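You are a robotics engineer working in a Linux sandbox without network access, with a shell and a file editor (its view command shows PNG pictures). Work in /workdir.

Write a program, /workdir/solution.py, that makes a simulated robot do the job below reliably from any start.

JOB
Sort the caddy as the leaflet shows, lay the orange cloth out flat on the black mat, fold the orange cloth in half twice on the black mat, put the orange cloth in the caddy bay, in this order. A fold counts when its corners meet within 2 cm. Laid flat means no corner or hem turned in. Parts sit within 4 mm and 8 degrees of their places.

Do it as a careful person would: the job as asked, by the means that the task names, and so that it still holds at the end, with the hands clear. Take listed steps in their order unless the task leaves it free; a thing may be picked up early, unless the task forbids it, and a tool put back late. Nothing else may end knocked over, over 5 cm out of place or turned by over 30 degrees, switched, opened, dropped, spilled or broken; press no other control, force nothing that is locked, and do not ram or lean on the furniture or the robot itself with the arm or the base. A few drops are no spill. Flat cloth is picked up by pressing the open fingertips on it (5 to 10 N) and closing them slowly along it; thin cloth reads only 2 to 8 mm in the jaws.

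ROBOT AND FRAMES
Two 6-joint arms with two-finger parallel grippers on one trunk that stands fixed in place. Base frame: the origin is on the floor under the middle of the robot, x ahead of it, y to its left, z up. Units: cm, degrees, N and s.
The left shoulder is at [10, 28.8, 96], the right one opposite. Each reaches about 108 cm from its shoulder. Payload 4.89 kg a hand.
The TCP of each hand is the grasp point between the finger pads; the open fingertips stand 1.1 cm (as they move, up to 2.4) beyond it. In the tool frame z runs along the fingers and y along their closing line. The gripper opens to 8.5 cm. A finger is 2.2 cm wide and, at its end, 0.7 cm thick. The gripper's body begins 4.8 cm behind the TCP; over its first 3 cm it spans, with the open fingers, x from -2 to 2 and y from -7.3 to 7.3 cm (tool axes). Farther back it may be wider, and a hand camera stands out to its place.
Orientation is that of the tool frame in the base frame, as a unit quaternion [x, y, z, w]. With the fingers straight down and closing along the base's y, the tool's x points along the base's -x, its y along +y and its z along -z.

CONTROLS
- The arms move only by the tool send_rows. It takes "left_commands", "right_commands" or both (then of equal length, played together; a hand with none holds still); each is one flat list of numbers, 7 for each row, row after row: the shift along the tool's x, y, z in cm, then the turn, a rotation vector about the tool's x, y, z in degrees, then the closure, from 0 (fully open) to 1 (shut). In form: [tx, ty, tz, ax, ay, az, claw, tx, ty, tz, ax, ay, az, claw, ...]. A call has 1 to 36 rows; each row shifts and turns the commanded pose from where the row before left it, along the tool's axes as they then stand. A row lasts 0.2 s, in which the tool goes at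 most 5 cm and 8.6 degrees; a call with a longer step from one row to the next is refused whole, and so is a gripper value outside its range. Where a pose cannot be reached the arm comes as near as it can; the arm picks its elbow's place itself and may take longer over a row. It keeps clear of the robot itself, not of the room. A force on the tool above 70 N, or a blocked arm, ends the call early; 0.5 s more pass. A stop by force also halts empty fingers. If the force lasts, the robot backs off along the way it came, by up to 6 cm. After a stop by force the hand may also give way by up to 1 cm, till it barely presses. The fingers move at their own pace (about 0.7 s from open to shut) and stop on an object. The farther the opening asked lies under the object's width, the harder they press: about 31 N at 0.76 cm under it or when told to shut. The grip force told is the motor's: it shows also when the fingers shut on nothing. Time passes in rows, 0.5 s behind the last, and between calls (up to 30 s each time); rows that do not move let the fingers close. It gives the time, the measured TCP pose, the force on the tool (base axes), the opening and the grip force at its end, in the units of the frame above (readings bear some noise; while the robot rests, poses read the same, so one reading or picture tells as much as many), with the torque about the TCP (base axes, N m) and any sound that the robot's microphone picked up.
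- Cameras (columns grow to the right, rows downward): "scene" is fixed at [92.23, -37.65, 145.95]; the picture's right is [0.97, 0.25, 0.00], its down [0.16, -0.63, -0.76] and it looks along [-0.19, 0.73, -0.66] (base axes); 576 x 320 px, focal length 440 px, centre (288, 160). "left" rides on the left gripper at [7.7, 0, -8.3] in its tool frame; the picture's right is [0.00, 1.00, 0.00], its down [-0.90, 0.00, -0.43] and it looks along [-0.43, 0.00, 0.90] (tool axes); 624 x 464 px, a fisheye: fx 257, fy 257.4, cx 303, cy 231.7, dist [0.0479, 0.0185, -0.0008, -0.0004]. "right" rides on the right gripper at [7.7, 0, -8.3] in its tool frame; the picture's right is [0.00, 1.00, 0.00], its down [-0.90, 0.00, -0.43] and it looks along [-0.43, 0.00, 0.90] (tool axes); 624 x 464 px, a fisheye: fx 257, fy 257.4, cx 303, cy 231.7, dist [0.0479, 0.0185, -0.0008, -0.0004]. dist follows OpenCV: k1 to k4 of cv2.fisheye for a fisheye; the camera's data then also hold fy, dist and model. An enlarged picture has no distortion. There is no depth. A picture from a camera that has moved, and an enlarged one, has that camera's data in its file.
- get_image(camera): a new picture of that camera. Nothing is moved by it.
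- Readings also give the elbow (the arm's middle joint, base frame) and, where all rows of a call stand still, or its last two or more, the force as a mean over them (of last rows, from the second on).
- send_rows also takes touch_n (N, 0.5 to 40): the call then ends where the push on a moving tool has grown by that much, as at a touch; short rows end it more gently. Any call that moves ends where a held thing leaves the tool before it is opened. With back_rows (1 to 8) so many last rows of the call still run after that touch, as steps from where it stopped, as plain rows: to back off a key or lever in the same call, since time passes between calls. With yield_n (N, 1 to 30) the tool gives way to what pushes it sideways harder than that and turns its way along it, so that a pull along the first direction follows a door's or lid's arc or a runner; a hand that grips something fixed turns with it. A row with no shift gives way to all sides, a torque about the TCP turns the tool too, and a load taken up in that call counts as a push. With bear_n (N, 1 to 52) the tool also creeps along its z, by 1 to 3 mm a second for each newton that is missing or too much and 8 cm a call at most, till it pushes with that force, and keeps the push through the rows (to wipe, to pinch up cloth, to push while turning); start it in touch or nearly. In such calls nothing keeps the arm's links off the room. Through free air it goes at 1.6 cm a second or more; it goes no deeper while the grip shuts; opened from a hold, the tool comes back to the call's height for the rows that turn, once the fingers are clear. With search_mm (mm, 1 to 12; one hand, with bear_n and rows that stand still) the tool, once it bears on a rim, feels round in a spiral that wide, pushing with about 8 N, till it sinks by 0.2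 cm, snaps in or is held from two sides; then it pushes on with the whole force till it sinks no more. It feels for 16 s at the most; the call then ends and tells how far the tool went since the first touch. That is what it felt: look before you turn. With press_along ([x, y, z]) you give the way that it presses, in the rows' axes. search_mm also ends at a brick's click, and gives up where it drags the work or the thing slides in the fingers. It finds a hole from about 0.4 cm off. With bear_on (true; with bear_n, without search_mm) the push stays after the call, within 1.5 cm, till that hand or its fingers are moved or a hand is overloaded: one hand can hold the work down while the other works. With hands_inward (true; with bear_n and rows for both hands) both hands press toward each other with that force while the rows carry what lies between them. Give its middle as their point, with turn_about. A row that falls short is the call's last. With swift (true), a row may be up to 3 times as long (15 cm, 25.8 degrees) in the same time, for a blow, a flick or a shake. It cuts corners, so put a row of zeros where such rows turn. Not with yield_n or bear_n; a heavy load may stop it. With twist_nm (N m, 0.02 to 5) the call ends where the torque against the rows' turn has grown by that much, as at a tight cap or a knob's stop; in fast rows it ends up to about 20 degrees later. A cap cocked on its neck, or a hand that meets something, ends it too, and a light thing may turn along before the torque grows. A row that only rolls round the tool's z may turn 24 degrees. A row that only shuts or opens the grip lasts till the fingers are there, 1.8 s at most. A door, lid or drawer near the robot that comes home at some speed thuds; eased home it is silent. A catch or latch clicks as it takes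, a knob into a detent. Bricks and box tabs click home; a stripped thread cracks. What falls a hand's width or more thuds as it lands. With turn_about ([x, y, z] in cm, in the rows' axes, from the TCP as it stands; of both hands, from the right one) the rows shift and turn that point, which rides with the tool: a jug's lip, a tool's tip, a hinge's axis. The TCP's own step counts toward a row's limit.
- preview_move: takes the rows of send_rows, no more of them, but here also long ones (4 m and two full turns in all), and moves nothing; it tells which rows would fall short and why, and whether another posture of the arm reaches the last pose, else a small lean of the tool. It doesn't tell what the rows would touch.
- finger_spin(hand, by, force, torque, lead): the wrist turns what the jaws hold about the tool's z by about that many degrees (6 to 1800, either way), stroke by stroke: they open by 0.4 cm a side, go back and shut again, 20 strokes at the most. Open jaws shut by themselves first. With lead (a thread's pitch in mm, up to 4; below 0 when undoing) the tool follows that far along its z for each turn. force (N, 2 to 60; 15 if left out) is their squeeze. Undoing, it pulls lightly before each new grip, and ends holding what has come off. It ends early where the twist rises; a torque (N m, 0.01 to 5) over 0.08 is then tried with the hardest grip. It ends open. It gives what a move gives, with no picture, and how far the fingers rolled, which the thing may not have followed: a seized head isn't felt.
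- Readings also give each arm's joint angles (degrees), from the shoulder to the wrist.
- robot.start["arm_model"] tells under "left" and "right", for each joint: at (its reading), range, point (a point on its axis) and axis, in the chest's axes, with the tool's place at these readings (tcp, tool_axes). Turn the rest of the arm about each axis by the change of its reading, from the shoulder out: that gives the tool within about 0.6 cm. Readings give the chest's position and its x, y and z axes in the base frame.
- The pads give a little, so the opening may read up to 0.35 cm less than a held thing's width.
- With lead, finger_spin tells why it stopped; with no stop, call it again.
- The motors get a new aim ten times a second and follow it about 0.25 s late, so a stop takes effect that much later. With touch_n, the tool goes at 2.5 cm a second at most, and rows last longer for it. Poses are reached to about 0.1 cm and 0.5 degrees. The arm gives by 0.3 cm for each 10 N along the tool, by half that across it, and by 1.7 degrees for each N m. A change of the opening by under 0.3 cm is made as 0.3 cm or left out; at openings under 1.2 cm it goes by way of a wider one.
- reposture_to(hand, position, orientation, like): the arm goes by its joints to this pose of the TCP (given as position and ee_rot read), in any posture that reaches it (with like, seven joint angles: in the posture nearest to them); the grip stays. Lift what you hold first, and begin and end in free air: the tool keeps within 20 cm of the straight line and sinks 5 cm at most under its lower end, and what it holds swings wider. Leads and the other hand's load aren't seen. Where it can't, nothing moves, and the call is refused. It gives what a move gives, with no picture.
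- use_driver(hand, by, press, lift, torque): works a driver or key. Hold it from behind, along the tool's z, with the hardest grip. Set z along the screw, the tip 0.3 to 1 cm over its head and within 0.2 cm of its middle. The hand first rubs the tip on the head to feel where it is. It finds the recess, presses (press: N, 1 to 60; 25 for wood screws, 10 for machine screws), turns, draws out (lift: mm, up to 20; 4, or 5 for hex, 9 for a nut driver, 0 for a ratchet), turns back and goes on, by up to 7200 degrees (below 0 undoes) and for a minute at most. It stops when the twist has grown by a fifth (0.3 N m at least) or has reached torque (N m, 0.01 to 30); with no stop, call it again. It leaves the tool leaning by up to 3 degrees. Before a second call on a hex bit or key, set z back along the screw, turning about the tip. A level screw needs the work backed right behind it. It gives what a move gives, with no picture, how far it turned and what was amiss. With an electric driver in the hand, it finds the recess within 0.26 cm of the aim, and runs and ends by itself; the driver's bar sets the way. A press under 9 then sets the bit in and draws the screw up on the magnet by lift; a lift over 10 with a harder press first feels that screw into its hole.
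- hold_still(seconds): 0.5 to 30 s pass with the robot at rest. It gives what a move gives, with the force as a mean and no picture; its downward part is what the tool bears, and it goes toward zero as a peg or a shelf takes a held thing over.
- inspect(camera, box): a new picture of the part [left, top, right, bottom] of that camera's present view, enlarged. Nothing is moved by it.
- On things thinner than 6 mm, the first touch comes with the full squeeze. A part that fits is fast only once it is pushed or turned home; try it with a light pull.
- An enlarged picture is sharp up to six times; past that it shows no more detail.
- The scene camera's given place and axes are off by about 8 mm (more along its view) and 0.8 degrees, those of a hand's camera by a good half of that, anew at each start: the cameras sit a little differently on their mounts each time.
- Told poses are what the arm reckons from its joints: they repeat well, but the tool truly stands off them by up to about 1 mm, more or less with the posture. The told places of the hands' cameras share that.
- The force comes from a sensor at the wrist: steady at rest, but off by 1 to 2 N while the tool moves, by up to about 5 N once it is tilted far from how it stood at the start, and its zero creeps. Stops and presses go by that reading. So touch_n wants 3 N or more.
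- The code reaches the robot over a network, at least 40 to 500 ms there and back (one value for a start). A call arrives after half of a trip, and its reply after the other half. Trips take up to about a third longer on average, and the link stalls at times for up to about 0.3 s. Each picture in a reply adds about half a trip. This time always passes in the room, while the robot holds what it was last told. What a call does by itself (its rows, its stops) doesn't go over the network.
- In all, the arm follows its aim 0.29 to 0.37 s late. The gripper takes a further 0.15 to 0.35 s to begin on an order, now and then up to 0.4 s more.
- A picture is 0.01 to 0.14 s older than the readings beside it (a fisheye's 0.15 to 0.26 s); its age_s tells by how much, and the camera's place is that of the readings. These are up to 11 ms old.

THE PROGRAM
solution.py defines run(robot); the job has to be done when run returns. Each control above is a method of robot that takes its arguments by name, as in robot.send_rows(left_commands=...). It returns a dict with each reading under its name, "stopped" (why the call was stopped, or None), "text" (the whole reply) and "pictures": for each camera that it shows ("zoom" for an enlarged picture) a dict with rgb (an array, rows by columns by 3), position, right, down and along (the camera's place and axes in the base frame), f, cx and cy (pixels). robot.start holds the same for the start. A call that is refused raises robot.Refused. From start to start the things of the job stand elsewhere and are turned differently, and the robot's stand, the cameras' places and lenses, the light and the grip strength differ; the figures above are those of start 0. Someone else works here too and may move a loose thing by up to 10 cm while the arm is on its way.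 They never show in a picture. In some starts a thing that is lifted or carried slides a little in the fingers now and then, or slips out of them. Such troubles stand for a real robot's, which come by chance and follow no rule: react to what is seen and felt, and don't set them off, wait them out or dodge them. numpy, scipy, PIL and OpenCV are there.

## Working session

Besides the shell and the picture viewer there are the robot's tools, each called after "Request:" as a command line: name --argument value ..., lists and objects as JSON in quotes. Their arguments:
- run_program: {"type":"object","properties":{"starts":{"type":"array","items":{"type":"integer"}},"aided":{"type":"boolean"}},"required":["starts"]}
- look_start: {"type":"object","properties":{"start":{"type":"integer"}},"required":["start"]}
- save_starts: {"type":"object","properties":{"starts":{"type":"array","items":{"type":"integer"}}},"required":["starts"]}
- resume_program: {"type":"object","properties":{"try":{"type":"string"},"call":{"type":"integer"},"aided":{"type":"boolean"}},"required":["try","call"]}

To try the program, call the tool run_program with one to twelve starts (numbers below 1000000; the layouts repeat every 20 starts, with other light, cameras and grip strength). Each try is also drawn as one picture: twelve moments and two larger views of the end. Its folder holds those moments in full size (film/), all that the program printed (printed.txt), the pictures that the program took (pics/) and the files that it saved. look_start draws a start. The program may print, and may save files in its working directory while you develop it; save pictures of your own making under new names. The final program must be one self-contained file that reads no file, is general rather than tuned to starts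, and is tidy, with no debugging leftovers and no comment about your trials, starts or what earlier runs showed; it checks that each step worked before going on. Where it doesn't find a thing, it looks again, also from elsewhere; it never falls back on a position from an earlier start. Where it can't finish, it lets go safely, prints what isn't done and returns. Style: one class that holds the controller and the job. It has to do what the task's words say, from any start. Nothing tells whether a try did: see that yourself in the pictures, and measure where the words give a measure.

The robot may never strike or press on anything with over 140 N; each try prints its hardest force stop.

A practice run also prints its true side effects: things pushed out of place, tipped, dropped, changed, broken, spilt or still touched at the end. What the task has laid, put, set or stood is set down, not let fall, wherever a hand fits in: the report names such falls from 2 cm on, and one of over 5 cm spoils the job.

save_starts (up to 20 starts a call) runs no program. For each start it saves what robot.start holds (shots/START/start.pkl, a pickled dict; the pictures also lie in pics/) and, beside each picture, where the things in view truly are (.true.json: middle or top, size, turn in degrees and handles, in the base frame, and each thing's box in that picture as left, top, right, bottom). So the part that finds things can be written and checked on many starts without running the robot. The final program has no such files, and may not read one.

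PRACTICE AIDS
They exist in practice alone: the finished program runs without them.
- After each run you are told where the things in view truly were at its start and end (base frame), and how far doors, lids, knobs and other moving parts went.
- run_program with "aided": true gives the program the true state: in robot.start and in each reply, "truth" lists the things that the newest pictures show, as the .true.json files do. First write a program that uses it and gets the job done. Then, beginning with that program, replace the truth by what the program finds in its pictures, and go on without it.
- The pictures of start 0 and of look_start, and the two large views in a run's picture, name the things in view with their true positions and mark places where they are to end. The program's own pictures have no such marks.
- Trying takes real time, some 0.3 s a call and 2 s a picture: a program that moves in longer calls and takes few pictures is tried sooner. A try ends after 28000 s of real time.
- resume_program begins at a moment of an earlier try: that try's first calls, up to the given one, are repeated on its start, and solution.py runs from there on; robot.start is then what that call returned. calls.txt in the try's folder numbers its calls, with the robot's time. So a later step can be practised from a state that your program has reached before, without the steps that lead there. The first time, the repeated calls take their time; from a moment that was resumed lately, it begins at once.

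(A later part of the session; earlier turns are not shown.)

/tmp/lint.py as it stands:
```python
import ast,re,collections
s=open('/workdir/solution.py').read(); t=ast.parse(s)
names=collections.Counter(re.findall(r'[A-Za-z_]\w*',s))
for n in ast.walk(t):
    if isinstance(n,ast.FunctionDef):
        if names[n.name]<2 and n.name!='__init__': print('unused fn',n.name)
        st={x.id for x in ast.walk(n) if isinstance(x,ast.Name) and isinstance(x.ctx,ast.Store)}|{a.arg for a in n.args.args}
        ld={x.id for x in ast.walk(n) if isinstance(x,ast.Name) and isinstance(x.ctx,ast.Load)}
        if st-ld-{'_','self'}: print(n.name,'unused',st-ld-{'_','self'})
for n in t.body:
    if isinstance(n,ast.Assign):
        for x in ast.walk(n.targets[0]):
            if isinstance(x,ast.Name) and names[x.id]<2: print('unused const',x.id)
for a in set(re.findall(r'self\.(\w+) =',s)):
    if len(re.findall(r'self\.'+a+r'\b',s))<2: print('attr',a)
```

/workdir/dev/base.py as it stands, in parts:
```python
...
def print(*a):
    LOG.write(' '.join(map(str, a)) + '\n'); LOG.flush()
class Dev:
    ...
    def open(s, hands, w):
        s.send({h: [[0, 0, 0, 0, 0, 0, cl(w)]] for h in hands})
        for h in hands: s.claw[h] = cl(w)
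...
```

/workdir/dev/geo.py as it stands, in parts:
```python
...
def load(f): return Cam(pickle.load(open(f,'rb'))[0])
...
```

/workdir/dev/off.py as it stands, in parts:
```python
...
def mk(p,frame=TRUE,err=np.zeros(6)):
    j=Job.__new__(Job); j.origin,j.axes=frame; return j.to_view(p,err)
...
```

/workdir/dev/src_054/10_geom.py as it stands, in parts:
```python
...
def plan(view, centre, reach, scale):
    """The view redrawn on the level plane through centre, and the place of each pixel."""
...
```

View /workdir/v/m.png

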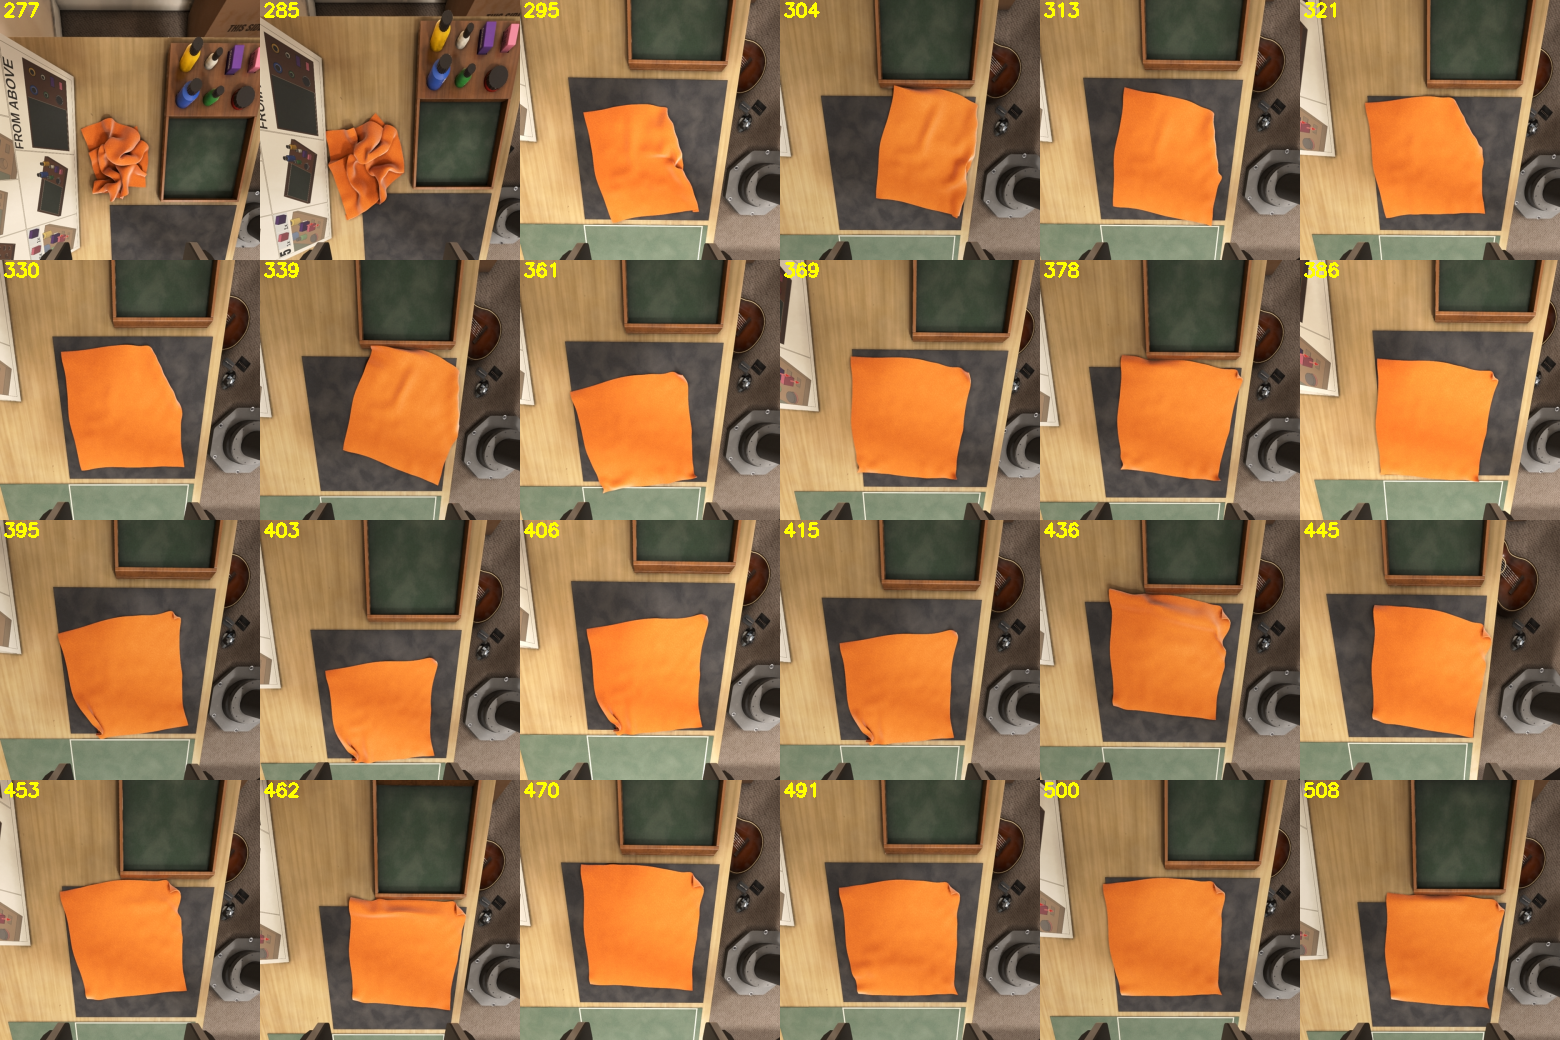

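```bash
cd /workdir; cat > /tmp/mz.py <<'E'
exec(open('/workdir/dev/off.py').read())
import json
d=sys.argv[1]; cx,cy,r=map(float,sys.argv[2:5]); ims=[]
for n in sys.argv[5:]:
    J=json.load(open('%s/pics/%s_zoom.json'%(d,n))); J['rgb']=cv2.imread('%s/pics/%s_zoom.png'%(d,n))
    if n==sys.argv[5]: print({k:v for k,v in J.items() if k!='rgb'})
    J.setdefault('f',J.get('focal'))
    rgb,_=plan(mk(J),np.array([cx,cy,0.]),r,190/r); im=np.ascontiguousarray(rgb[::-1]); cv2.putText(im,n,(3,16),0,0.6,(0,255,255),2); ims.append(im)
ims+=[0*ims[0]]*(-len(ims)%4)
cv2.imwrite('/workdir/v/m.png',np.vstack([np.hstack(ims[i:i+4]) for i in range(0,len(ims),4)]))
E
python3 /tmp/mz.py runs/054_start54 11 -12 9 339 361 369 378 386 406 436 470 491 546 654 708
```

```text
{'position': [66.65, 41.33, 115.93], 'right': [-0.7064, -0.7078, 0.0072], 'down': [-0.6737, 0.6753, 0.3001], 'along': [-0.2172, 0.207, -0.9539], 'f': 379.1, 'cx': 317.2, 'cy': 508.5, 'age_s': 0.227}
```

View /workdir/v/m.png

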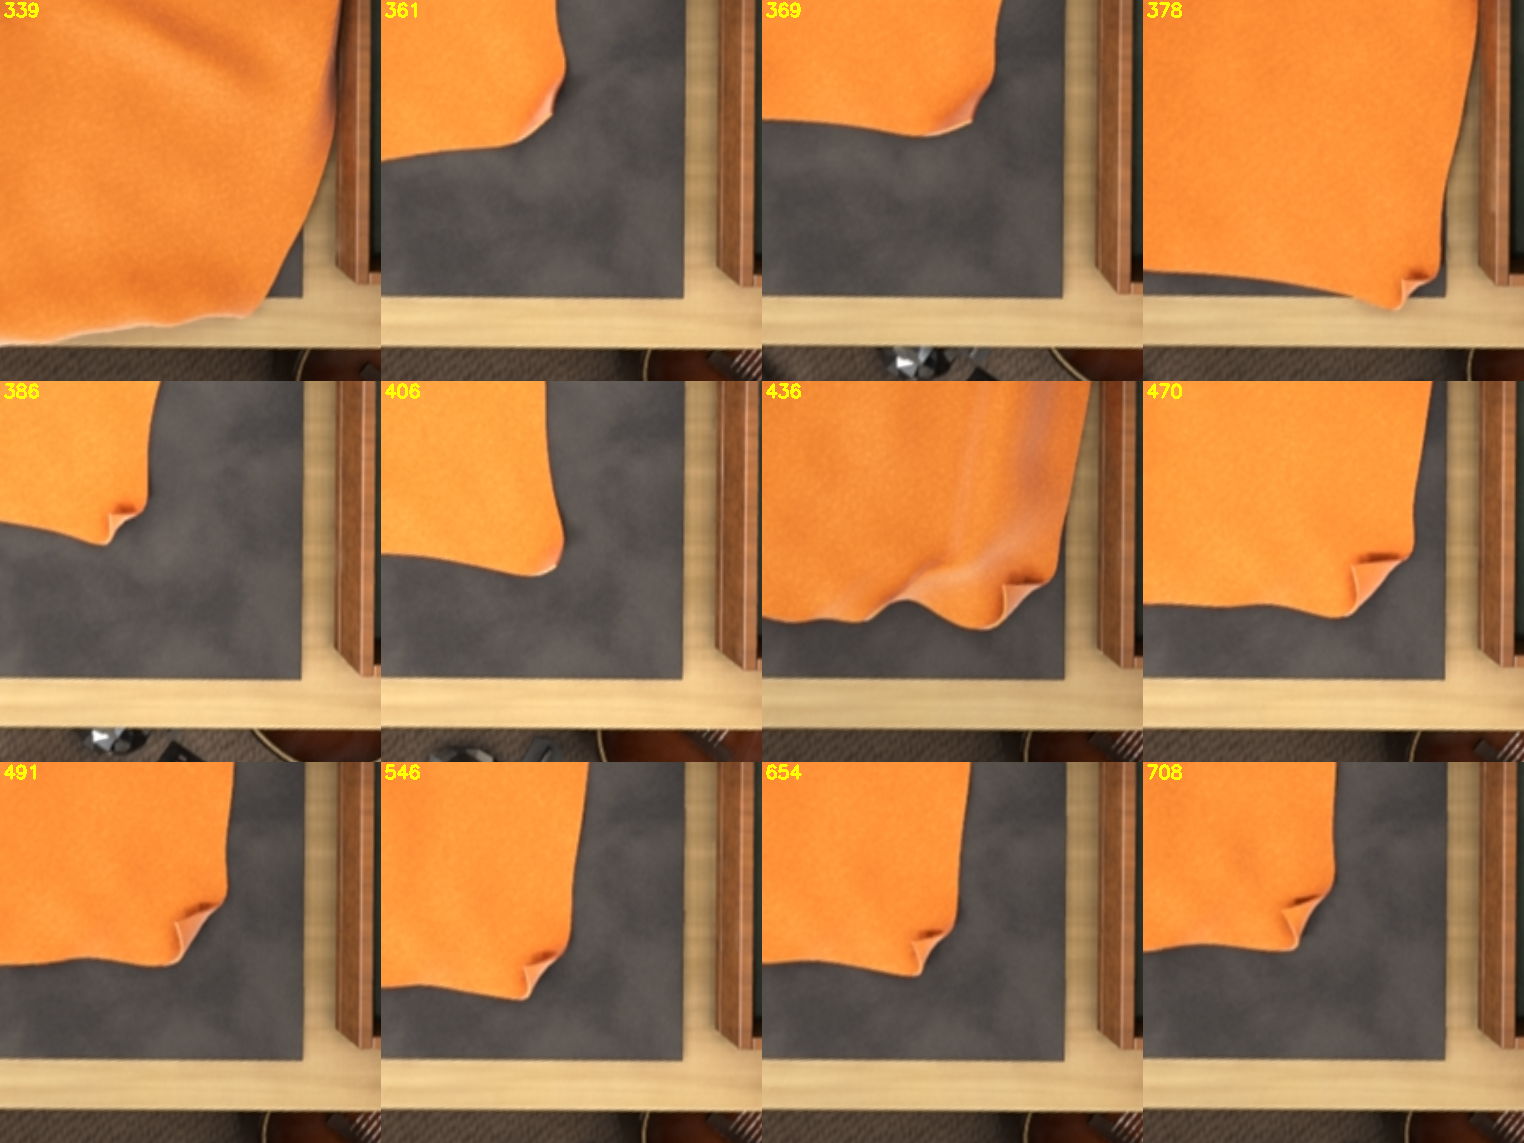

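```bash
cd /workdir; ds=$(grep -l "^hang" runs/0[3-5]*/log.txt | xargs -n1 dirname); echo $ds | wc -w; grep -l "^sweep" runs/0[3-5]*/log.txt | wc -l; for d in $ds; do echo -n "$d " | cut -c6-; python3 /tmp/sum.py $d | sed 's/^[0-9]*: //; s/y b w g r p p//; s/\[[^]]*\]//g; s/ | /|/g' | cut -c1-330; done | paste - - | tail -22
```

```text
5
77
035_start2 	| A0.84 hang P0.25/0.25|A0.76 pull3|A0.92 pull1|A0.92 pull2|A0.89 pull0|A0.92 pull2|A0.9 pull0|A0.92 pull2|A0.9 shake out P0.25|A0.55 pull1|A0.69 pull3|A0.88 pull1|A0.87 pull3|A0.98 pull1|A0.98 pull3|A0.98 RuntimeError: the cloth would not lie flat
036_start2 	| A0.84 TRIAL 2.0 0 hang P0.25/0.29|A0.93 pull3|A0.98 pull1|A0.97 pull2|A0.94 TRIAL 2.0 1 hang P0.25/0.25|A0.91 pull2|A1.02 FLAT TRIAL 1.5 0 hang|A1.02 hang|A1.02 hang P0.25/0.25|A0.92 pull2|A1.02 FLAT TRIAL 2.5 1 hang|A1.02 hang P0.25/1.19|A0.87 pull2|A0.95 pull0|A0.97 pull2|A0.96 TRIAL 2.5 0 hang|A0.98 hang P0.25/0.25|A0.85 pu
039_start21 	y b #70 STOP stopped in row 10 (left hand): the held thing left the tool; the comma b w g r p p|A0.31 flank|A0.46 sweep|A0.77 pull1|A0.81 pull3|A1.0 c1|A0.96 pull2|A0.92 pull1|A0.93 hang P0.28/0.24 #323 STOP stopped in row 18 (right hand): the held thing left the tool; the comm|A0.54 pull1|A0.58 pull3|A0.67 pull2|A0.67 pull1|A0.
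043_start34 	|A0.31 flank|A0.44 sweep|A0.74 pull1|A0.75 pull3|A0.98 pull2|A0.88 pull1|A0.94 pull2|A0.88 hang #301 STOP stopped in row 3 (right hand): the held thing left the tool; the comma P0.0/0.29 P0.19|A0.8 pull3|A0.98 pull1|A0.98 c3|A0.99 P0.24/0.29|A0.51(m1.3) |A0.49(m1.4) o2.0 E0.24|A0.25(m1.5) |A0.24(m2.0) o2.46 E0.51|A0.25(m1.8)  DO
043_start39 	 p #226 STOP stopped in row 6 (left hand): the held thing left the tool; the comman p|A0.31 flank|A0.46 sweep|A0.75 pull2|A0.89 pull0|A0.93 pull3|A0.98 pull1|A1.02 c3|A1.02 P0.28/0.28|A0.52(m1.0) |A0.45(m1.2) o2.03|A0.46(m1.2)  pull3|A0.51(m0.8) pull1|A0.52(m0.9) pull2|A0.52(m0.9) pull0|A0.51(m0.9) hang P0.28/0.28|A0.42(m1.8) pu
```

```bash
cd /workdir && cmp solution.py dev/final_054.py && echo same && wc solution.py && python3 /tmp/lint.py; ls; ls src dev | head -80
```

```text
same
 1334  8032 66254 solution.py
is_black unused {'places'}
is_lined unused {'places'}
in_block unused {'rgb'}
__pycache__
dev
fin.py
mk.sh
pics
runs
shots
solution.py
src
start0
v
dev:
base.py
final_054.py
geo.py
last.sh
mont.py
off.py
ov.py
p1.py
p1lib.py
pm.py
src_027
src_029
src_034
src_038
src_040
src_046
src_053
src_054

src:
00_head.py
10_geom.py
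20_clothsee.py
30_ctrl.py
40_survey.py
50_sort.py
60_cloth.py
dbg.py
```

```bash
cd /workdir && cat src/60_cloth*
```

```text
    # ------------------------------------------------------------ handling cloth

    def see_cloth(self):
        """The cloth as it looks from straight above."""
        def on_caddy(places):
            return self.off_caddy(places) < 1

        guesses = [self.cloth_place, level(self.bay) + 18 * Y, 0 * Z, -25 * X, level(self.bay), 50 * X + 10 * Y]
        for point in (guess for guess in guesses if guess is not None):
            for _ in range(3):
                view = self.look_down(point, 42, 25, pitch=-8)
                cloth = read_cloth(view, self.foot_at(point)[2] * Z + point + 0.15 * Z, on_caddy)
                if cloth is None:
                    break
                self.cloth_place = level(cloth.middle)
                if np.abs(level(cloth.edge) - point).max() < 22:
                    truth(self, ['cloth'])
                    log('     cloth area', cloth.area / CLOTH_SIDE ** 2, cloth.middle, 'corners', *['%s:%.1f' % (c.place[:2].round(1).tolist(), c.flaw) for c in cloth.corners], 't', self.state['time_s'], 'wall', int(_tm.time()) % 10000)
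                    return cloth
                point = self.cloth_place
        raise RuntimeError('the orange cloth was not found')

    def reach_over(self, hand, tip, yaw, opening=0.0):
        """The most upright pose, swung along yaw, that has the fingertips at tip."""
        for pitch in range(0, 41, 4) if hand == 'right' else (0, 10, -10, 20, -20):
            axes = attitude(yaw, pitch)
            position = tcp_over(tip, axes, opening)
            if self.joints(hand, position, axes) is not None:
                return position, axes
        raise RuntimeError('the cloth is out of reach')

    def set_on(self, spots, opening):
        """Sets the fingertips on the spots {hand: (place, yaw)}."""
        for hand, (place, yaw) in sorted(spots.items()):
            self.travel(*self.reach_over(hand, self.foot_at(place) + 1.8 * Z, yaw, opening), opening, hand, height=10)
        for hand in spots:
            self.touch_down(3, hand)

    def pinch(self, spots, width=5.0):
        """Pinches the cloth up at the spots; True if each hand then holds some."""
        for force in (7, 9):
            self.set_on(spots, width)
            self.grip(*[width] * 4, hands=spots, bear_n=force)
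            self.grip(*np.arange(width - 0.7, 1.5, -0.7), 0, 0, hands=spots, bear_n=force)
            self.grip(0, hands=spots)
            self.shift(0.8 * Z, spots, step=0.4)
            self.grip(0, hands=spots)
            log('  pinch', *[(h, self.pose(h)[0].round(1).tolist(), self.opening(h)) for h in spots])
            spots = {hand: spot for hand, spot in spots.items() if self.opening(hand) < 0.12}
            if not spots:
                return True
        return False

    def carry(self, ways, step=2.0):
        """Takes the shut fingertips through the ways {hand: [(tip, yaw)]}."""
        return self.move_hands({hand: [self.reach_over(hand, *stop) for stop in way] for hand, way in ways.items()},
                               step=step)

    def let_go(self, hands, opening):
        self.grip(opening, hands=hands)
        self.shift(5 * Z, hands, step=1.5)
        if 'right' in hands:
            self.park()

    def slide(self, spot, yaw, way, opening=0.0, force=4):
        """Presses on a spot of the cloth and slides it through the way [(place, turn)]."""
        half_turn = way[-1][1] / 2
        self.set_on({'left': (spot, wrap(yaw + half_turn - 90, 180) + 90 - half_turn)}, opening)
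        self.grip(*[opening] * 3, bear_n=force)
        position, axes = self.pose()
        self.move(*((position + level(place - spot), spin(turn) @ axes) for place, turn in way),
                  step=1.3, turn=5, bear_n=force)
        self.shift(5 * Z, step=1.5)

    # ------------------------------------------------------------ laying the cloth out

    def drag(self, corner, places):
        """Draws the cloth by a corner through the places; what trails behind is pulled smooth."""
        ways = trail(corner, places)
        turns = np.cumsum(wrap(np.diff([heading(way) for way in (corner.inward, *ways)])))
        self.slide(press_spot(corner), heading(corner.inward), list(zip(places, turns)))
        self.cloth_place = places[-1] + (CLOTH_SIDE / np.sqrt(2) - PRESS_INSET) * ways[-1]

    def fetch(self, cloth):
        """Draws the cloth toward the mat by its foremost far corner, only a little way if that is crumpled."""
        corner = max(cloth.corners, key=lambda corner: corner.place[1] - corner.place[0] / 2)
        log('flank' if corner.flaw > 2.4 else 'sweep', corner.place)
        way = SWEEP[SWEEP[:, 0] < corner.place[0] - 3]
        self.drag(corner, way if corner.flaw < 2.4 and len(way) else [press_spot(corner) - 10 * X])

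    def smooth(self, cloth, pulls):
        """Pulls the corner that promises most; pulls counts those made toward each station."""
        def merit(corner, station):
            stroke = room_toward(corner, STATIONS[station]) - press_spot(corner)
            outward = -stroke @ corner.inward
            facing = -corner.inward @ unit(STATIONS[station] - STATIONS.mean(0))
            if facing < 0.5 or outward < max(2, 0.3 * span(stroke)):
                return -np.inf
            return min(outward, 12) - 2.5 * corner.flaw - 4 * pulls[station]

        options = [option for option in itertools.product(cloth.corners, range(4)) if merit(*option) > -np.inf]
        if not options:
            return False
        corner, station = max(options, key=lambda option: merit(*option))
        log('pull', station, corner.place, merit(corner, station))
        self.drag(corner, [room_toward(corner, STATIONS[station])])
        pulls[station] += 1
        return True

    def hang_out(self, near, far):
        """Hangs the cloth by a side hem, so that what is turned in falls out, and lays it down again."""
        along, side = unit(far.place - near.place), -np.sign(near.inward[0])
        inset = 1.7 * side * np.cross(Z, along)
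        log('hang', near.place, far.place, side)
        spots = {'right': (level(near.place + inset + 1.2 * along), heading(along)),
                 'left': (level(far.place + inset - 1.2 * along), heading(along))}
        if self.pinch(spots):
            half = span(spots['left'][0] - spots['right'][0]) / 2 * Y
            self.cloth_place = SQUARE.mean(0)
            for stops in (((5, 15), (-6, 29), (-20, 29)), ((-16, 25), (-2, 20), (6, 10), (10, 4), (11.5, 0.6))):
                self.carry({hand: [(self.cloth_place + end + side * x * X + z * Z, 90) for x, z in stops]
                            for hand, end in (('right', -half), ('left', half))}, step=1.7)
            for hand in HANDS:
                self.touch_down(2, hand)
            self.grip(0, 0, *np.linspace(1.5, 5, 6), 5, 5, hands=HANDS, bear_n=5)
        self.let_go(HANDS, 5)

    def shake_out(self, cloth):
        """Lifts the cloth by its best corner till it hangs free, and lays it trailing on the mat."""
        corner = min(cloth.corners, key=lambda corner: corner.flaw)
        tip, yaw = level(corner.place + 2.5 * corner.inward), wrap(heading(corner.inward) - 90, 180) + 90
        log('shake out')
        if self.pinch({'left': (tip, yaw)}):
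            self.carry({'left': [(tip + 15 * Z, yaw), (tip / 2 + 39 * Z, yaw), (14 * X + 12 * Y + 39 * Z, 135)]})
            self.carry({'left': [(np.array(stop), 135) for stop in ((12, 11, 34), (0, 0, 20), (-14, -12, 1))]})
            self.cloth_place = 0 * Z
        self.let_go(['left'], 5)

    def centre(self, square):
        """Draws the flat cloth toward its place by the corner that can lead the way."""
        strokes = SQUARE - [press_spot(corner) for corner in square]
        index = np.argmax([span(stroke) - stroke @ corner.inward for corner, stroke in zip(square, strokes)])
        log('centre', index)
        self.drag(square[index], SQUARE[[index]])

    def stretch(self, square):
        """Takes the shear out of the flat cloth by drawing the ends of its shorter diagonal apart."""
        corners = {'right': square[1], 'left': square[3]}
        each = np.clip(1.1 * shear(square), 0.6, 1.4)
        log('stretch', square[1].place, each)
        self.set_on({hand: (press_spot(corner), 90) for hand, corner in corners.items()}, 0)
        self.grip(0, 0, 0, hands=HANDS, bear_n=4)
        self.move_hands({hand: [(self.pose(hand)[0] - each * corner.inward, self.pose(hand)[1])]
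                         for hand, corner in corners.items()}, step=0.2, bear_n=4)
        log('  forces', self.state['left_contact_force'], self.state['right_contact_force'])
        self.let_go(HANDS, 0)

    def lay_flat(self, cloth):
        """Works on the cloth till it lies flat and square on the mat; returns it and its corners."""
        pulls, best, stalled, stretches = np.zeros(4), 0, 0, 0
        for _ in range(VAR.get('tries', 40)):
            square = find_square(cloth)
            stalled = 0 if square or cloth.area > 1.03 * best else stalled + 1
            best = max(best, cloth.area)
            hem = find_side_hem(cloth) if stalled > 2 else None
            if square and is_centred(cloth, square):
                if shear(square) < 0.25 + 0.4 * stretches:
                    return cloth, square
                self.stretch(square)
                stretches += 1
            elif square:
                self.centre(square)
            elif hem and (hem[0].place[1] > -12 or abs(hem[0].place[0]) > 18):
                log('bring', hem[0].place)
                self.drag(hem[0], SQUARE[[int(hem[0].inward[0] < 0)]])
            elif hem:
                self.hang_out(*hem)
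                pulls, best = 0 * pulls, 0
            elif self.off_caddy(cloth.middle) < 0 or stalled > 6:
                self.shake_out(cloth)
                pulls, best = 0 * pulls, 0
            elif cloth.middle[0] > MAT_SIZE[0] / 2 or not self.smooth(cloth, pulls):
                self.fetch(cloth)
            cloth = self.see_cloth()
        raise RuntimeError('the cloth would not lie flat')

    # ------------------------------------------------------------ folding

    def fold_once(self, cloth, square):
        """Lifts the cloth along its middle, so that its halves hang together, and lays it over."""
        log('  shear', shear(square))
        spots = {}
        for hand, (a, b) in (('right', square[:2]), ('left', square[2:])):
            middle, inward = (a.place + b.place) / 2, np.cross(Z, unit(b.place - a.place))
            nearest = cloth.edge[span(cloth.edge - middle).argmin()]
            spots[hand] = (level(middle + ((nearest - middle) @ inward + 1.2) * inward),
                           wrap(heading(inward) - 90, 180) + 90)
        if self.pinch(spots):
            across = np.cross(unit(spots['left'][0] - spots['right'][0]), Z)
            for stops in (((0, 15), (-7, 17), (-15, 14.5)), ((-11, 11.5), (1, 10.2), (5.5, 6.5), (9, 3), (11, 0.6))):
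                self.carry({hand: [(place + side * across + height * Z, yaw) for side, height in stops]
                            for hand, (place, yaw) in spots.items()}, step=1.7)
                log('  fold 1', self.opening('right'), self.opening('left'))
        self.let_go(HANDS, 3)

    def edge_pose(self, tip, pitch, opening=0.0, yaw=0.0):
        """The pose that points away from the robot, pitched down, with the lower fingertip at tip."""
        axes = attitude(yaw, 0, 90 - pitch)
        return tip + axes[:, 1] * opening / 2 - axes[:, 2] * finger_length(opening), axes, opening

    def overhang(self, box, by):
        """Turns the folded cloth square and slides it till its back end overhangs the table.

        Returns the cloth as it then lies, or None if that did not work.
        """
        inset = min(box.length / 2 + 1, 11)
        spot = box.middle + (inset - box.length / 2) * box.along
        goal = np.array([np.clip(spot[0], -6, 6), self.table_edge - by + inset, 0])
        turn = wrap(90 - heading(box.along))
        self.slide(spot, -turn, [(spot, turn / 2), (spot, turn), (goal, turn)], 7, force=5)
        self.cloth_place = goal + (box.length / 2 - inset) * Y
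        cloth = self.see_cloth()
        moved = fit_box(cloth)
        out = self.table_edge - (moved.middle + (moved.length / 2 - box.length) * moved.along)[1]
        log('overhang', out, *moved)
        return cloth if abs(out - by) < 1 and abs(moved.length - box.length) < 1.5 and moved.along[1] > 0.98 else None

    def take_overhang(self, x, pitch):
        """Scoops up the end that overhangs the table, bends it up by pitch and grips all its layers.

        Returns where the fingertips then are, or None if they are empty.
        """
        edge = np.array([x, self.table_edge, 0])
        self.travel(*self.edge_pose(edge - 4 * Y + 16 * Z, 90, 5))
        self.move(self.edge_pose(edge - 7 * Y + 9 * Z, 18, 5),
                  *(self.edge_pose(edge - out * Y - 3.8 * Z, 18, 5) for out in (5.25, 0.25)))
        lip, tip = edge - 0.55 * Y + 0.3 * Z, edge - 0.4 * Y + 1.1 * Z
        self.move(self.edge_pose(lip, 18, 5), step=1)
        position, axes, _ = self.edge_pose(tip, pitch)
        self.move(self.edge_pose(lip, pitch, 4), self.edge_pose(lip, pitch, 3), (position, axes, 2.4))
        self.grip(0)
        log('  edge grip', self.opening(), self.state['left_contact_force'])
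        if self.opening() > 0.12:
            return tip
        self.release_edge(tip, pitch, 3)
        return None

    def release_edge(self, tip, pitch, opening, yaw=0.0):
        """Opens the fingers and draws them back off the cloth's end."""
        position, axes, _ = self.edge_pose(tip, pitch, opening, yaw)
        if pitch > 90:
            position = self.pose()[0] + 0.3 * Z
        self.move((position, axes, opening))
        self.grip(opening)
        log('  released', self.state['left_contact_force'])
        self.back_off()

    def fold_again(self, strip):
        """Folds the near end of the strip over onto its far end."""
        box = fit_box(strip)
        length = (box_corner(strip, box, -1, 1) - box_corner(strip, box, -1, -1)) @ box.along
        log('strip', *box, length)
        strip = self.overhang(box, 2.2)
        if strip is None:
            return
        box = fit_box(strip)
        near = level(box_corner(strip, box, -1, 1)) - length * box.along
        tip = self.take_overhang(near[0] + 5.5, 18)
        if tip is None:
            return
        stroke = (length - 2 * (tip - near) @ box.along + 0.7) * box.along
        arc = ((0.08, 4.1, 35), (0.25, 8.1, 60), (0.5, 9.6, 85), (0.75, 7.1, 110), (0.92, 3.9, 125), (1, 1.7, 135))
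        self.move(*(self.edge_pose(level(tip) + share * stroke + height * Z, pitch) for share, height, pitch in arc),
                  step=1.5)
        log('  fold 2', self.opening())
        self.release_edge(tip + stroke, 135, 2)
        self.cloth_place, self.open_end = box.middle + length / 4 * box.along, box.along

    def stow(self, packet):
        """Lifts the folded cloth by its open end, so that no layer can shift, and lays it into the bay."""
        self.view_caddy()
        box = fit_box(packet)
        length = box.length
        packet = self.overhang(box._replace(along=-np.sign(box.along @ self.open_end) * box.along), 3.0)
        self.open_end = -Y
        if packet is None:
            return
        box = fit_box(packet)
        aside = 2.5
        tip = self.take_overhang(box.middle[0] + aside, 38)
        if tip is None:
            return
        hanging = (box.middle - tip) @ box.along + box.length / 2
        yaw = wrap(self.bay_yaw, 90)
        along = spin(yaw) @ Y
        far = level(self.bay) + BAY_FLOOR * Z + spin(yaw) @ [aside, length / 2 + 0.9, 0]
        height = hanging + CADDY_TOP + 2
        lift = ((0, 3.8, 38), (3.5, 9.8, 55), (9.5, height - 0.7, 80), (12, height, 90))
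        self.move(*(self.edge_pose(level(tip) + ahead * Y + up * Z, pitch) for ahead, up, pitch in lift), step=1.5)
        self.move(self.edge_pose(level(far) + height * Z, 90, yaw=yaw), step=1.5)
        log('  over bay', self.opening(), hanging)
        arc = ((90, 0.8, 90), (75, 0.1, 85), (55, 0, 72), (35, 0, 60), (20, 0, 50), (9, 0, 42))
        for slope, slack, pitch in arc:
            tip = far + (hanging + slack) * (np.sin(np.radians(slope)) * Z - np.cos(np.radians(slope)) * along)
            self.move(self.edge_pose(tip, pitch, yaw=yaw), step=1.2)
        log('  in bay', self.state['left_contact_force'])
        self.release_edge(tip, pitch, 3, yaw)
        self.cloth_place = level(self.bay)

    # ------------------------------------------------------------ the job

    def sort_caddy(self):
        """Sorts the parts in turn, and goes back to any that is then not seen in its hole."""
        loose = list(PARTS)
        for _ in range(3):
            for part in tuple(loose):
                if self.sort_part(part, [other for other in loose if other != part]):
                    loose.remove(part)
                truth(self)
            loose = [part for part in PARTS if not self.is_seated(part)]
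            log('LOOSE', [part.name for part in loose])
            if not loose:
                self.steps_done = 1
                return
        raise RuntimeError('the %s could not be put into its hole' % loose[0].name)

    def fold_and_stow(self):
        """Takes the cloth from the state that it is seen in to the next, till it lies in the bay."""
        folds = 0
        for _ in range(12):
            cloth = self.see_cloth()
            in_bay = self.off_bay(cloth.middle) < 0
            log('state', folds, *fit_box(cloth))
            if folds == 2 and is_folded(cloth, CLOTH_SIDE / 2, 1.5 if in_bay else 1):
                self.steps_done = 3
                if self.off_bay(cloth.edge).max() < 0:
                    return
                if in_bay:
                    self.slide(level(cloth.middle), 90, [(level(self.bay), 0)], 7, force=5)
                else:
                    self.stow(cloth)
            elif folds and is_folded(cloth, CLOTH_SIDE):
                self.fold_again(cloth)
                folds = 2
            else:
                self.steps_done = 1
                cloth, square = self.lay_flat(cloth)
                self.steps_done = 2
                self.fold_once(cloth, square)
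                folds = 1
        raise RuntimeError('the cloth could not be folded and stowed')

    def withdraw(self):
        """Sets down whatever the hands still hold and lifts them clear."""
        for hand in HANDS:
            self.set_down(hand)
        for hand in HANDS:
            self.grip(min(self.opening(hand) + 2, FULL_OPENING), hands=[hand])
            if self.pose(hand)[0][2] < 20:
                self.back_off(hand)

    def run(self):
        try:
            self.survey()
            self.sort_caddy()
            self.fold_and_stow()
        except (RuntimeError, self.robot.Refused) as trouble:
            log(_tb.format_exc()[-400:])
            print('Stopped: %s. Not done: %s.' % (trouble, ', '.join(STEPS[self.steps_done:])))
            self.withdraw()
        else:
            log('DONE')
            print('The caddy is sorted, and the folded cloth lies in its bay.')
```

```bash
cd /workdir && cat src/20_clothsee.py; cat /tmp/mp.py /tmp/mz.py; ls runs | tail -15; ls runs/054_start54 | head; ls runs/054_start54/pics | wc -l
```

```text
# ---------------------------------------------------------------- reading the cloth

def cloth_mask(rgb, on_mat, on_caddy):
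    """The orange patch. Its sheen and shade count too, the more freely the less wood is about."""
    red, green, blue = cv2.split(cv2.blur(rgb, (3, 3)) + np.float32(4))
    glare = (red > 248) & (green > 1.65 * blue)
    vivid = (red > 2.5 * blue) & (red > 1.15 * green) & (green > 1.5 * blue) & (red > 90) | glare
    core = largest_patch(ndimage.binary_opening(vivid, iterations=3))
    light = red / np.median(red[core]) if core.any() else 0 * red
    tint = np.where(on_mat, 1.1, np.where(light > 0.97, 1.21, 1.32))
    pale = (red > 1.5 * blue) & (red > tint * green) & (light > 0.55) & ~on_caddy
    mask = ndimage.binary_opening(vivid & (light > 0.75) | pale)
    mask = ndimage.binary_propagation(core & mask, mask=mask)
    closed = cv2.morphologyEx(mask.astype(np.uint8), cv2.MORPH_CLOSE, np.ones((5, 5), np.uint8))
    return ndimage.binary_fill_holes(closed)


def fit_line(points):
    """A point on the line through the points, its direction from first to last, and their scatter."""
    middle = points.mean(0)
    _, spread, ways = np.linalg.svd(points - middle, full_matrices=False)
    return middle, ways[0] * np.sign(ways[0] @ (points[-1] - points[0])), spread[1] / np.sqrt(len(points))


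def read_cloth(view, centre, on_caddy):
    """The cloth's edge (anticlockwise, a point every 2 mm) and the corners on it, or None."""
    scale = 8
    rgb, places = plan(view, centre, 32, scale)
    mask = cloth_mask(rgb, outside(places, 0, 0, MAT_SIZE) < -0.3, on_caddy(places))
    if mask.sum() < 60 * scale ** 2:
        return None
    cells = max(cv2.findContours(mask.astype(np.uint8), cv2.RETR_EXTERNAL, cv2.CHAIN_APPROX_NONE)[0], key=len)
    cells = cells[::int(np.sign(cv2.contourArea(cells, oriented=True))), 0]
    ring = ndimage.gaussian_filter1d(places[cells[:, 1], cells[:, 0]], 1.2, axis=0, mode='wrap')
    walked = np.cumsum(span(ring - np.roll(ring, 1, 0)))
    edge = np.column_stack([np.interp(np.arange(0, walked[-1], 0.2), walked, line, period=walked[-1])
                            for line in ring.T])

    shade = np.log(rgb[..., 1:].sum(2) + 10.0)
    creases = np.abs(ndimage.gaussian_laplace(shade, 0.22 * scale)) * scale ** 2
    inner = ndimage.binary_erosion(mask, iterations=round(0.7 * scale))
    ahead, behind = np.roll(edge, -8, 0) - edge, edge - np.roll(edge, 8, 0)
    turning = wrap(heading(ahead.T) - heading(behind.T))
    corners = []
    for index in np.flatnonzero((turning > 42) & (turning == ndimage.maximum_filter1d(turning, 15, mode='wrap'))):
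        (a, into, first), (b, out, second) = (fit_line(edge.take(index + steps, 0, mode='wrap'))
                                              for steps in (np.arange(-17, -2), np.arange(3, 18)))
        angle = 180 - wrap(heading(out) - heading(into))
        if not 35 < angle < 140:
            continue
        place, inward = a + into * np.cross(b - a, out)[2] / np.cross(into, out)[2], unit(out - into)
        zone = inner & (span(places - place - 3.2 * inward) < 3.2)
        rough = np.sqrt(np.mean(creases[zone] ** 2)) if zone.any() else 2.0
        blunt = span(place - edge[index])
        flaw = rough + 4 * (first + second) + max(0, abs(angle - 88) - 12) / 30 + max(0, blunt - 0.35)
        corners.append(Corner(place if blunt < 0.7 else edge[index], inward, flaw))
    middle, sharpest = places[mask].mean(0), edge[turning.argmax()]
    return Cloth(edge, middle, mask.sum() / scale ** 2, corners or [Corner(sharpest, unit(middle - sharpest), 9)])


def find_square(cloth):
    """The corners, anticlockwise from the near left one, if the cloth lies flat; else None."""
    corners = sorted((corner for corner in cloth.corners if corner.flaw < 1.1),
                     key=lambda corner: heading(corner.place - cloth.middle))
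    if len(corners) != 4 or cloth.area < 0.96 * CLOTH_SIDE ** 2:
        return None
    places = np.array([corner.place for corner in corners])
    return corners if span(places - np.roll(places, 1, 0)).min() > CLOTH_SIDE - 1.0 else None


def find_side_hem(cloth):
    """The near and the far corner of a whole hem that runs away from the robot, or None."""
    def flaw(pair):
        near, far = pair
        hem = far.place - near.place
        return near.flaw + far.flaw + abs(span(hem) - CLOTH_SIDE) / 2 + 6 * (1 - unit(hem)[1])

    pairs = [pair for pair in itertools.permutations(cloth.corners, 2) if flaw(pair) < 2.5]
    return min(pairs, key=lambda pair: flaw(pair) + max(0, pair[0].place[1] + 12) / 5, default=None)


def press_spot(corner):
    return level(corner.place + PRESS_INSET * corner.inward)


def trail(corner, places):
    """The way that the cloth trails from each of the places, when drawn through them by a corner."""
    spot = press_spot(corner)
    tail, ways = spot + TRAIL * corner.inward, []
    for start, end in zip([spot, *places], places):
        for point in np.linspace(start, end, 12):
            tail = point + TRAIL * unit(tail - point)
        ways.append(unit(tail - end))
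    return ways


def room_toward(corner, goal):
    """The place nearest to goal to which a corner can be drawn without the cloth leaving its room."""
    for place in np.linspace(goal, press_spot(corner), 30):
        behind = trail(corner, [place])[0]
        flank = min((spin(side) @ behind)[0] for side in (-45, 45))
        if place[0] - PRESS_INSET * behind[0] + CLOTH_SIDE * flank > ROOM_LEFT:
            break
    return place


def shear(square):
    """How far the right hem of the flat cloth is sheared away from the robot, against the left one."""
    a, b, c, d = (corner.place for corner in square)
    return (span(c - a) - span(d - b)) / np.sqrt(2)


def is_centred(cloth, square):
    """Whether the flat cloth lies wholly on the mat and where it can be folded."""
    strokes = SQUARE - [press_spot(corner) for corner in square]
    return span(strokes).max() < 2.6 and outside(cloth.edge, 0, 0, MAT_SIZE).max() < -0.2


def fit_box(cloth):
    """The rectangle that a folded cloth fills, and how far its edge strays out of or into it."""
    yaw = wrap(cv2.minAreaRect(cloth.edge[:, :2].astype(np.float32))[2], 90)
    offsets = ((cloth.edge - cloth.middle) @ spin(yaw))[:, :2]
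    half = np.abs(offsets).max(0)
    midway = np.abs(offsets) < 0.7 * half
    sides = np.array([[np.median(offsets[(sign * offsets[:, k] > 0) & midway[:, 1 - k], k]) for k in (0, 1)]
                      for sign in (-1, 1)])
    middle, size = level(cloth.middle) + spin(yaw) @ np.r_[sides.mean(0), 0], sides[1] - sides[0]
    return Box(middle, spin(yaw) @ Y, *size, np.abs(outside(cloth.edge, middle, yaw, size)).max())


def is_folded(cloth, length, slack=1.0):
    """Whether the cloth is a neat rectangle, half a side wide and of this length."""
    box = fit_box(cloth)
    return max(abs(box.width - CLOTH_SIDE / 2) / 1.1, abs(box.length - length) / 1.2, box.bulge / 2) < slack


def box_corner(cloth, box, side, end):
    """The point of the cloth's edge that reaches farthest into one corner of its box."""
    return cloth.edge[(cloth.edge @ (side * np.cross(box.along, Z) + end * box.along)).argmax()]
import sys,glob,cv2,numpy as np,os
d=sys.argv[1]; lo,n,cols,W=map(int,sys.argv[2:6])
fs=sorted(glob.glob(d+'/pics/*_zoom.png'),key=lambda f:int(os.path.basename(f).split('_')[0]))
fs=[f for f in fs if int(os.path.basename(f).split('_')[0])>=lo][:n]
ims=[]
for f in fs:
    im=cv2.resize(cv2.imread(f),(W,W),interpolation=cv2.INTER_AREA); cv2.putText(im,os.path.basename(f)[:3],(3,16),0,0.6,(0,255,255),2); ims.append(im)
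ims+=[np.zeros((W,W,3),np.uint8)]*(-len(ims)%cols)
cv2.imwrite('/workdir/v/m.png',np.vstack([np.hstack(ims[i:i+cols]) for i in range(0,len(ims),cols)]))
print([os.path.basename(f)[:3] for f in fs])
exec(open('/workdir/dev/off.py').read())
import json
d=sys.argv[1]; cx,cy,r=map(float,sys.argv[2:5]); ims=[]
for n in sys.argv[5:]:
    J=json.load(open('%s/pics/%s_zoom.json'%(d,n))); J['rgb']=cv2.imread('%s/pics/%s_zoom.png'%(d,n))
    if n==sys.argv[5]: print({k:v for k,v in J.items() if k!='rgb'})
    J.setdefault('f',J.get('focal'))
    rgb,_=plan(mk(J),np.array([cx,cy,0.]),r,190/r); im=np.ascontiguousarray(rgb[::-1]); cv2.putText(im,n,(3,16),0,0.6,(0,255,255),2); ims.append(im)
ims+=[0*ims[0]]*(-len(ims)%4)
cv2.imwrite('/workdir/v/m.png',np.vstack([np.hstack(ims[i:i+4]) for i in range(0,len(ims),4)]))
053_start47
053_start48
053_start49
053_start50
053_start51
054_start52
054_start53
054_start54
054_start55
054_start56
054_start57
054_start58
054_start59
054_start60
054_start61
calls.txt
film
film.png
pics
printed.txt
solution.py
180
```

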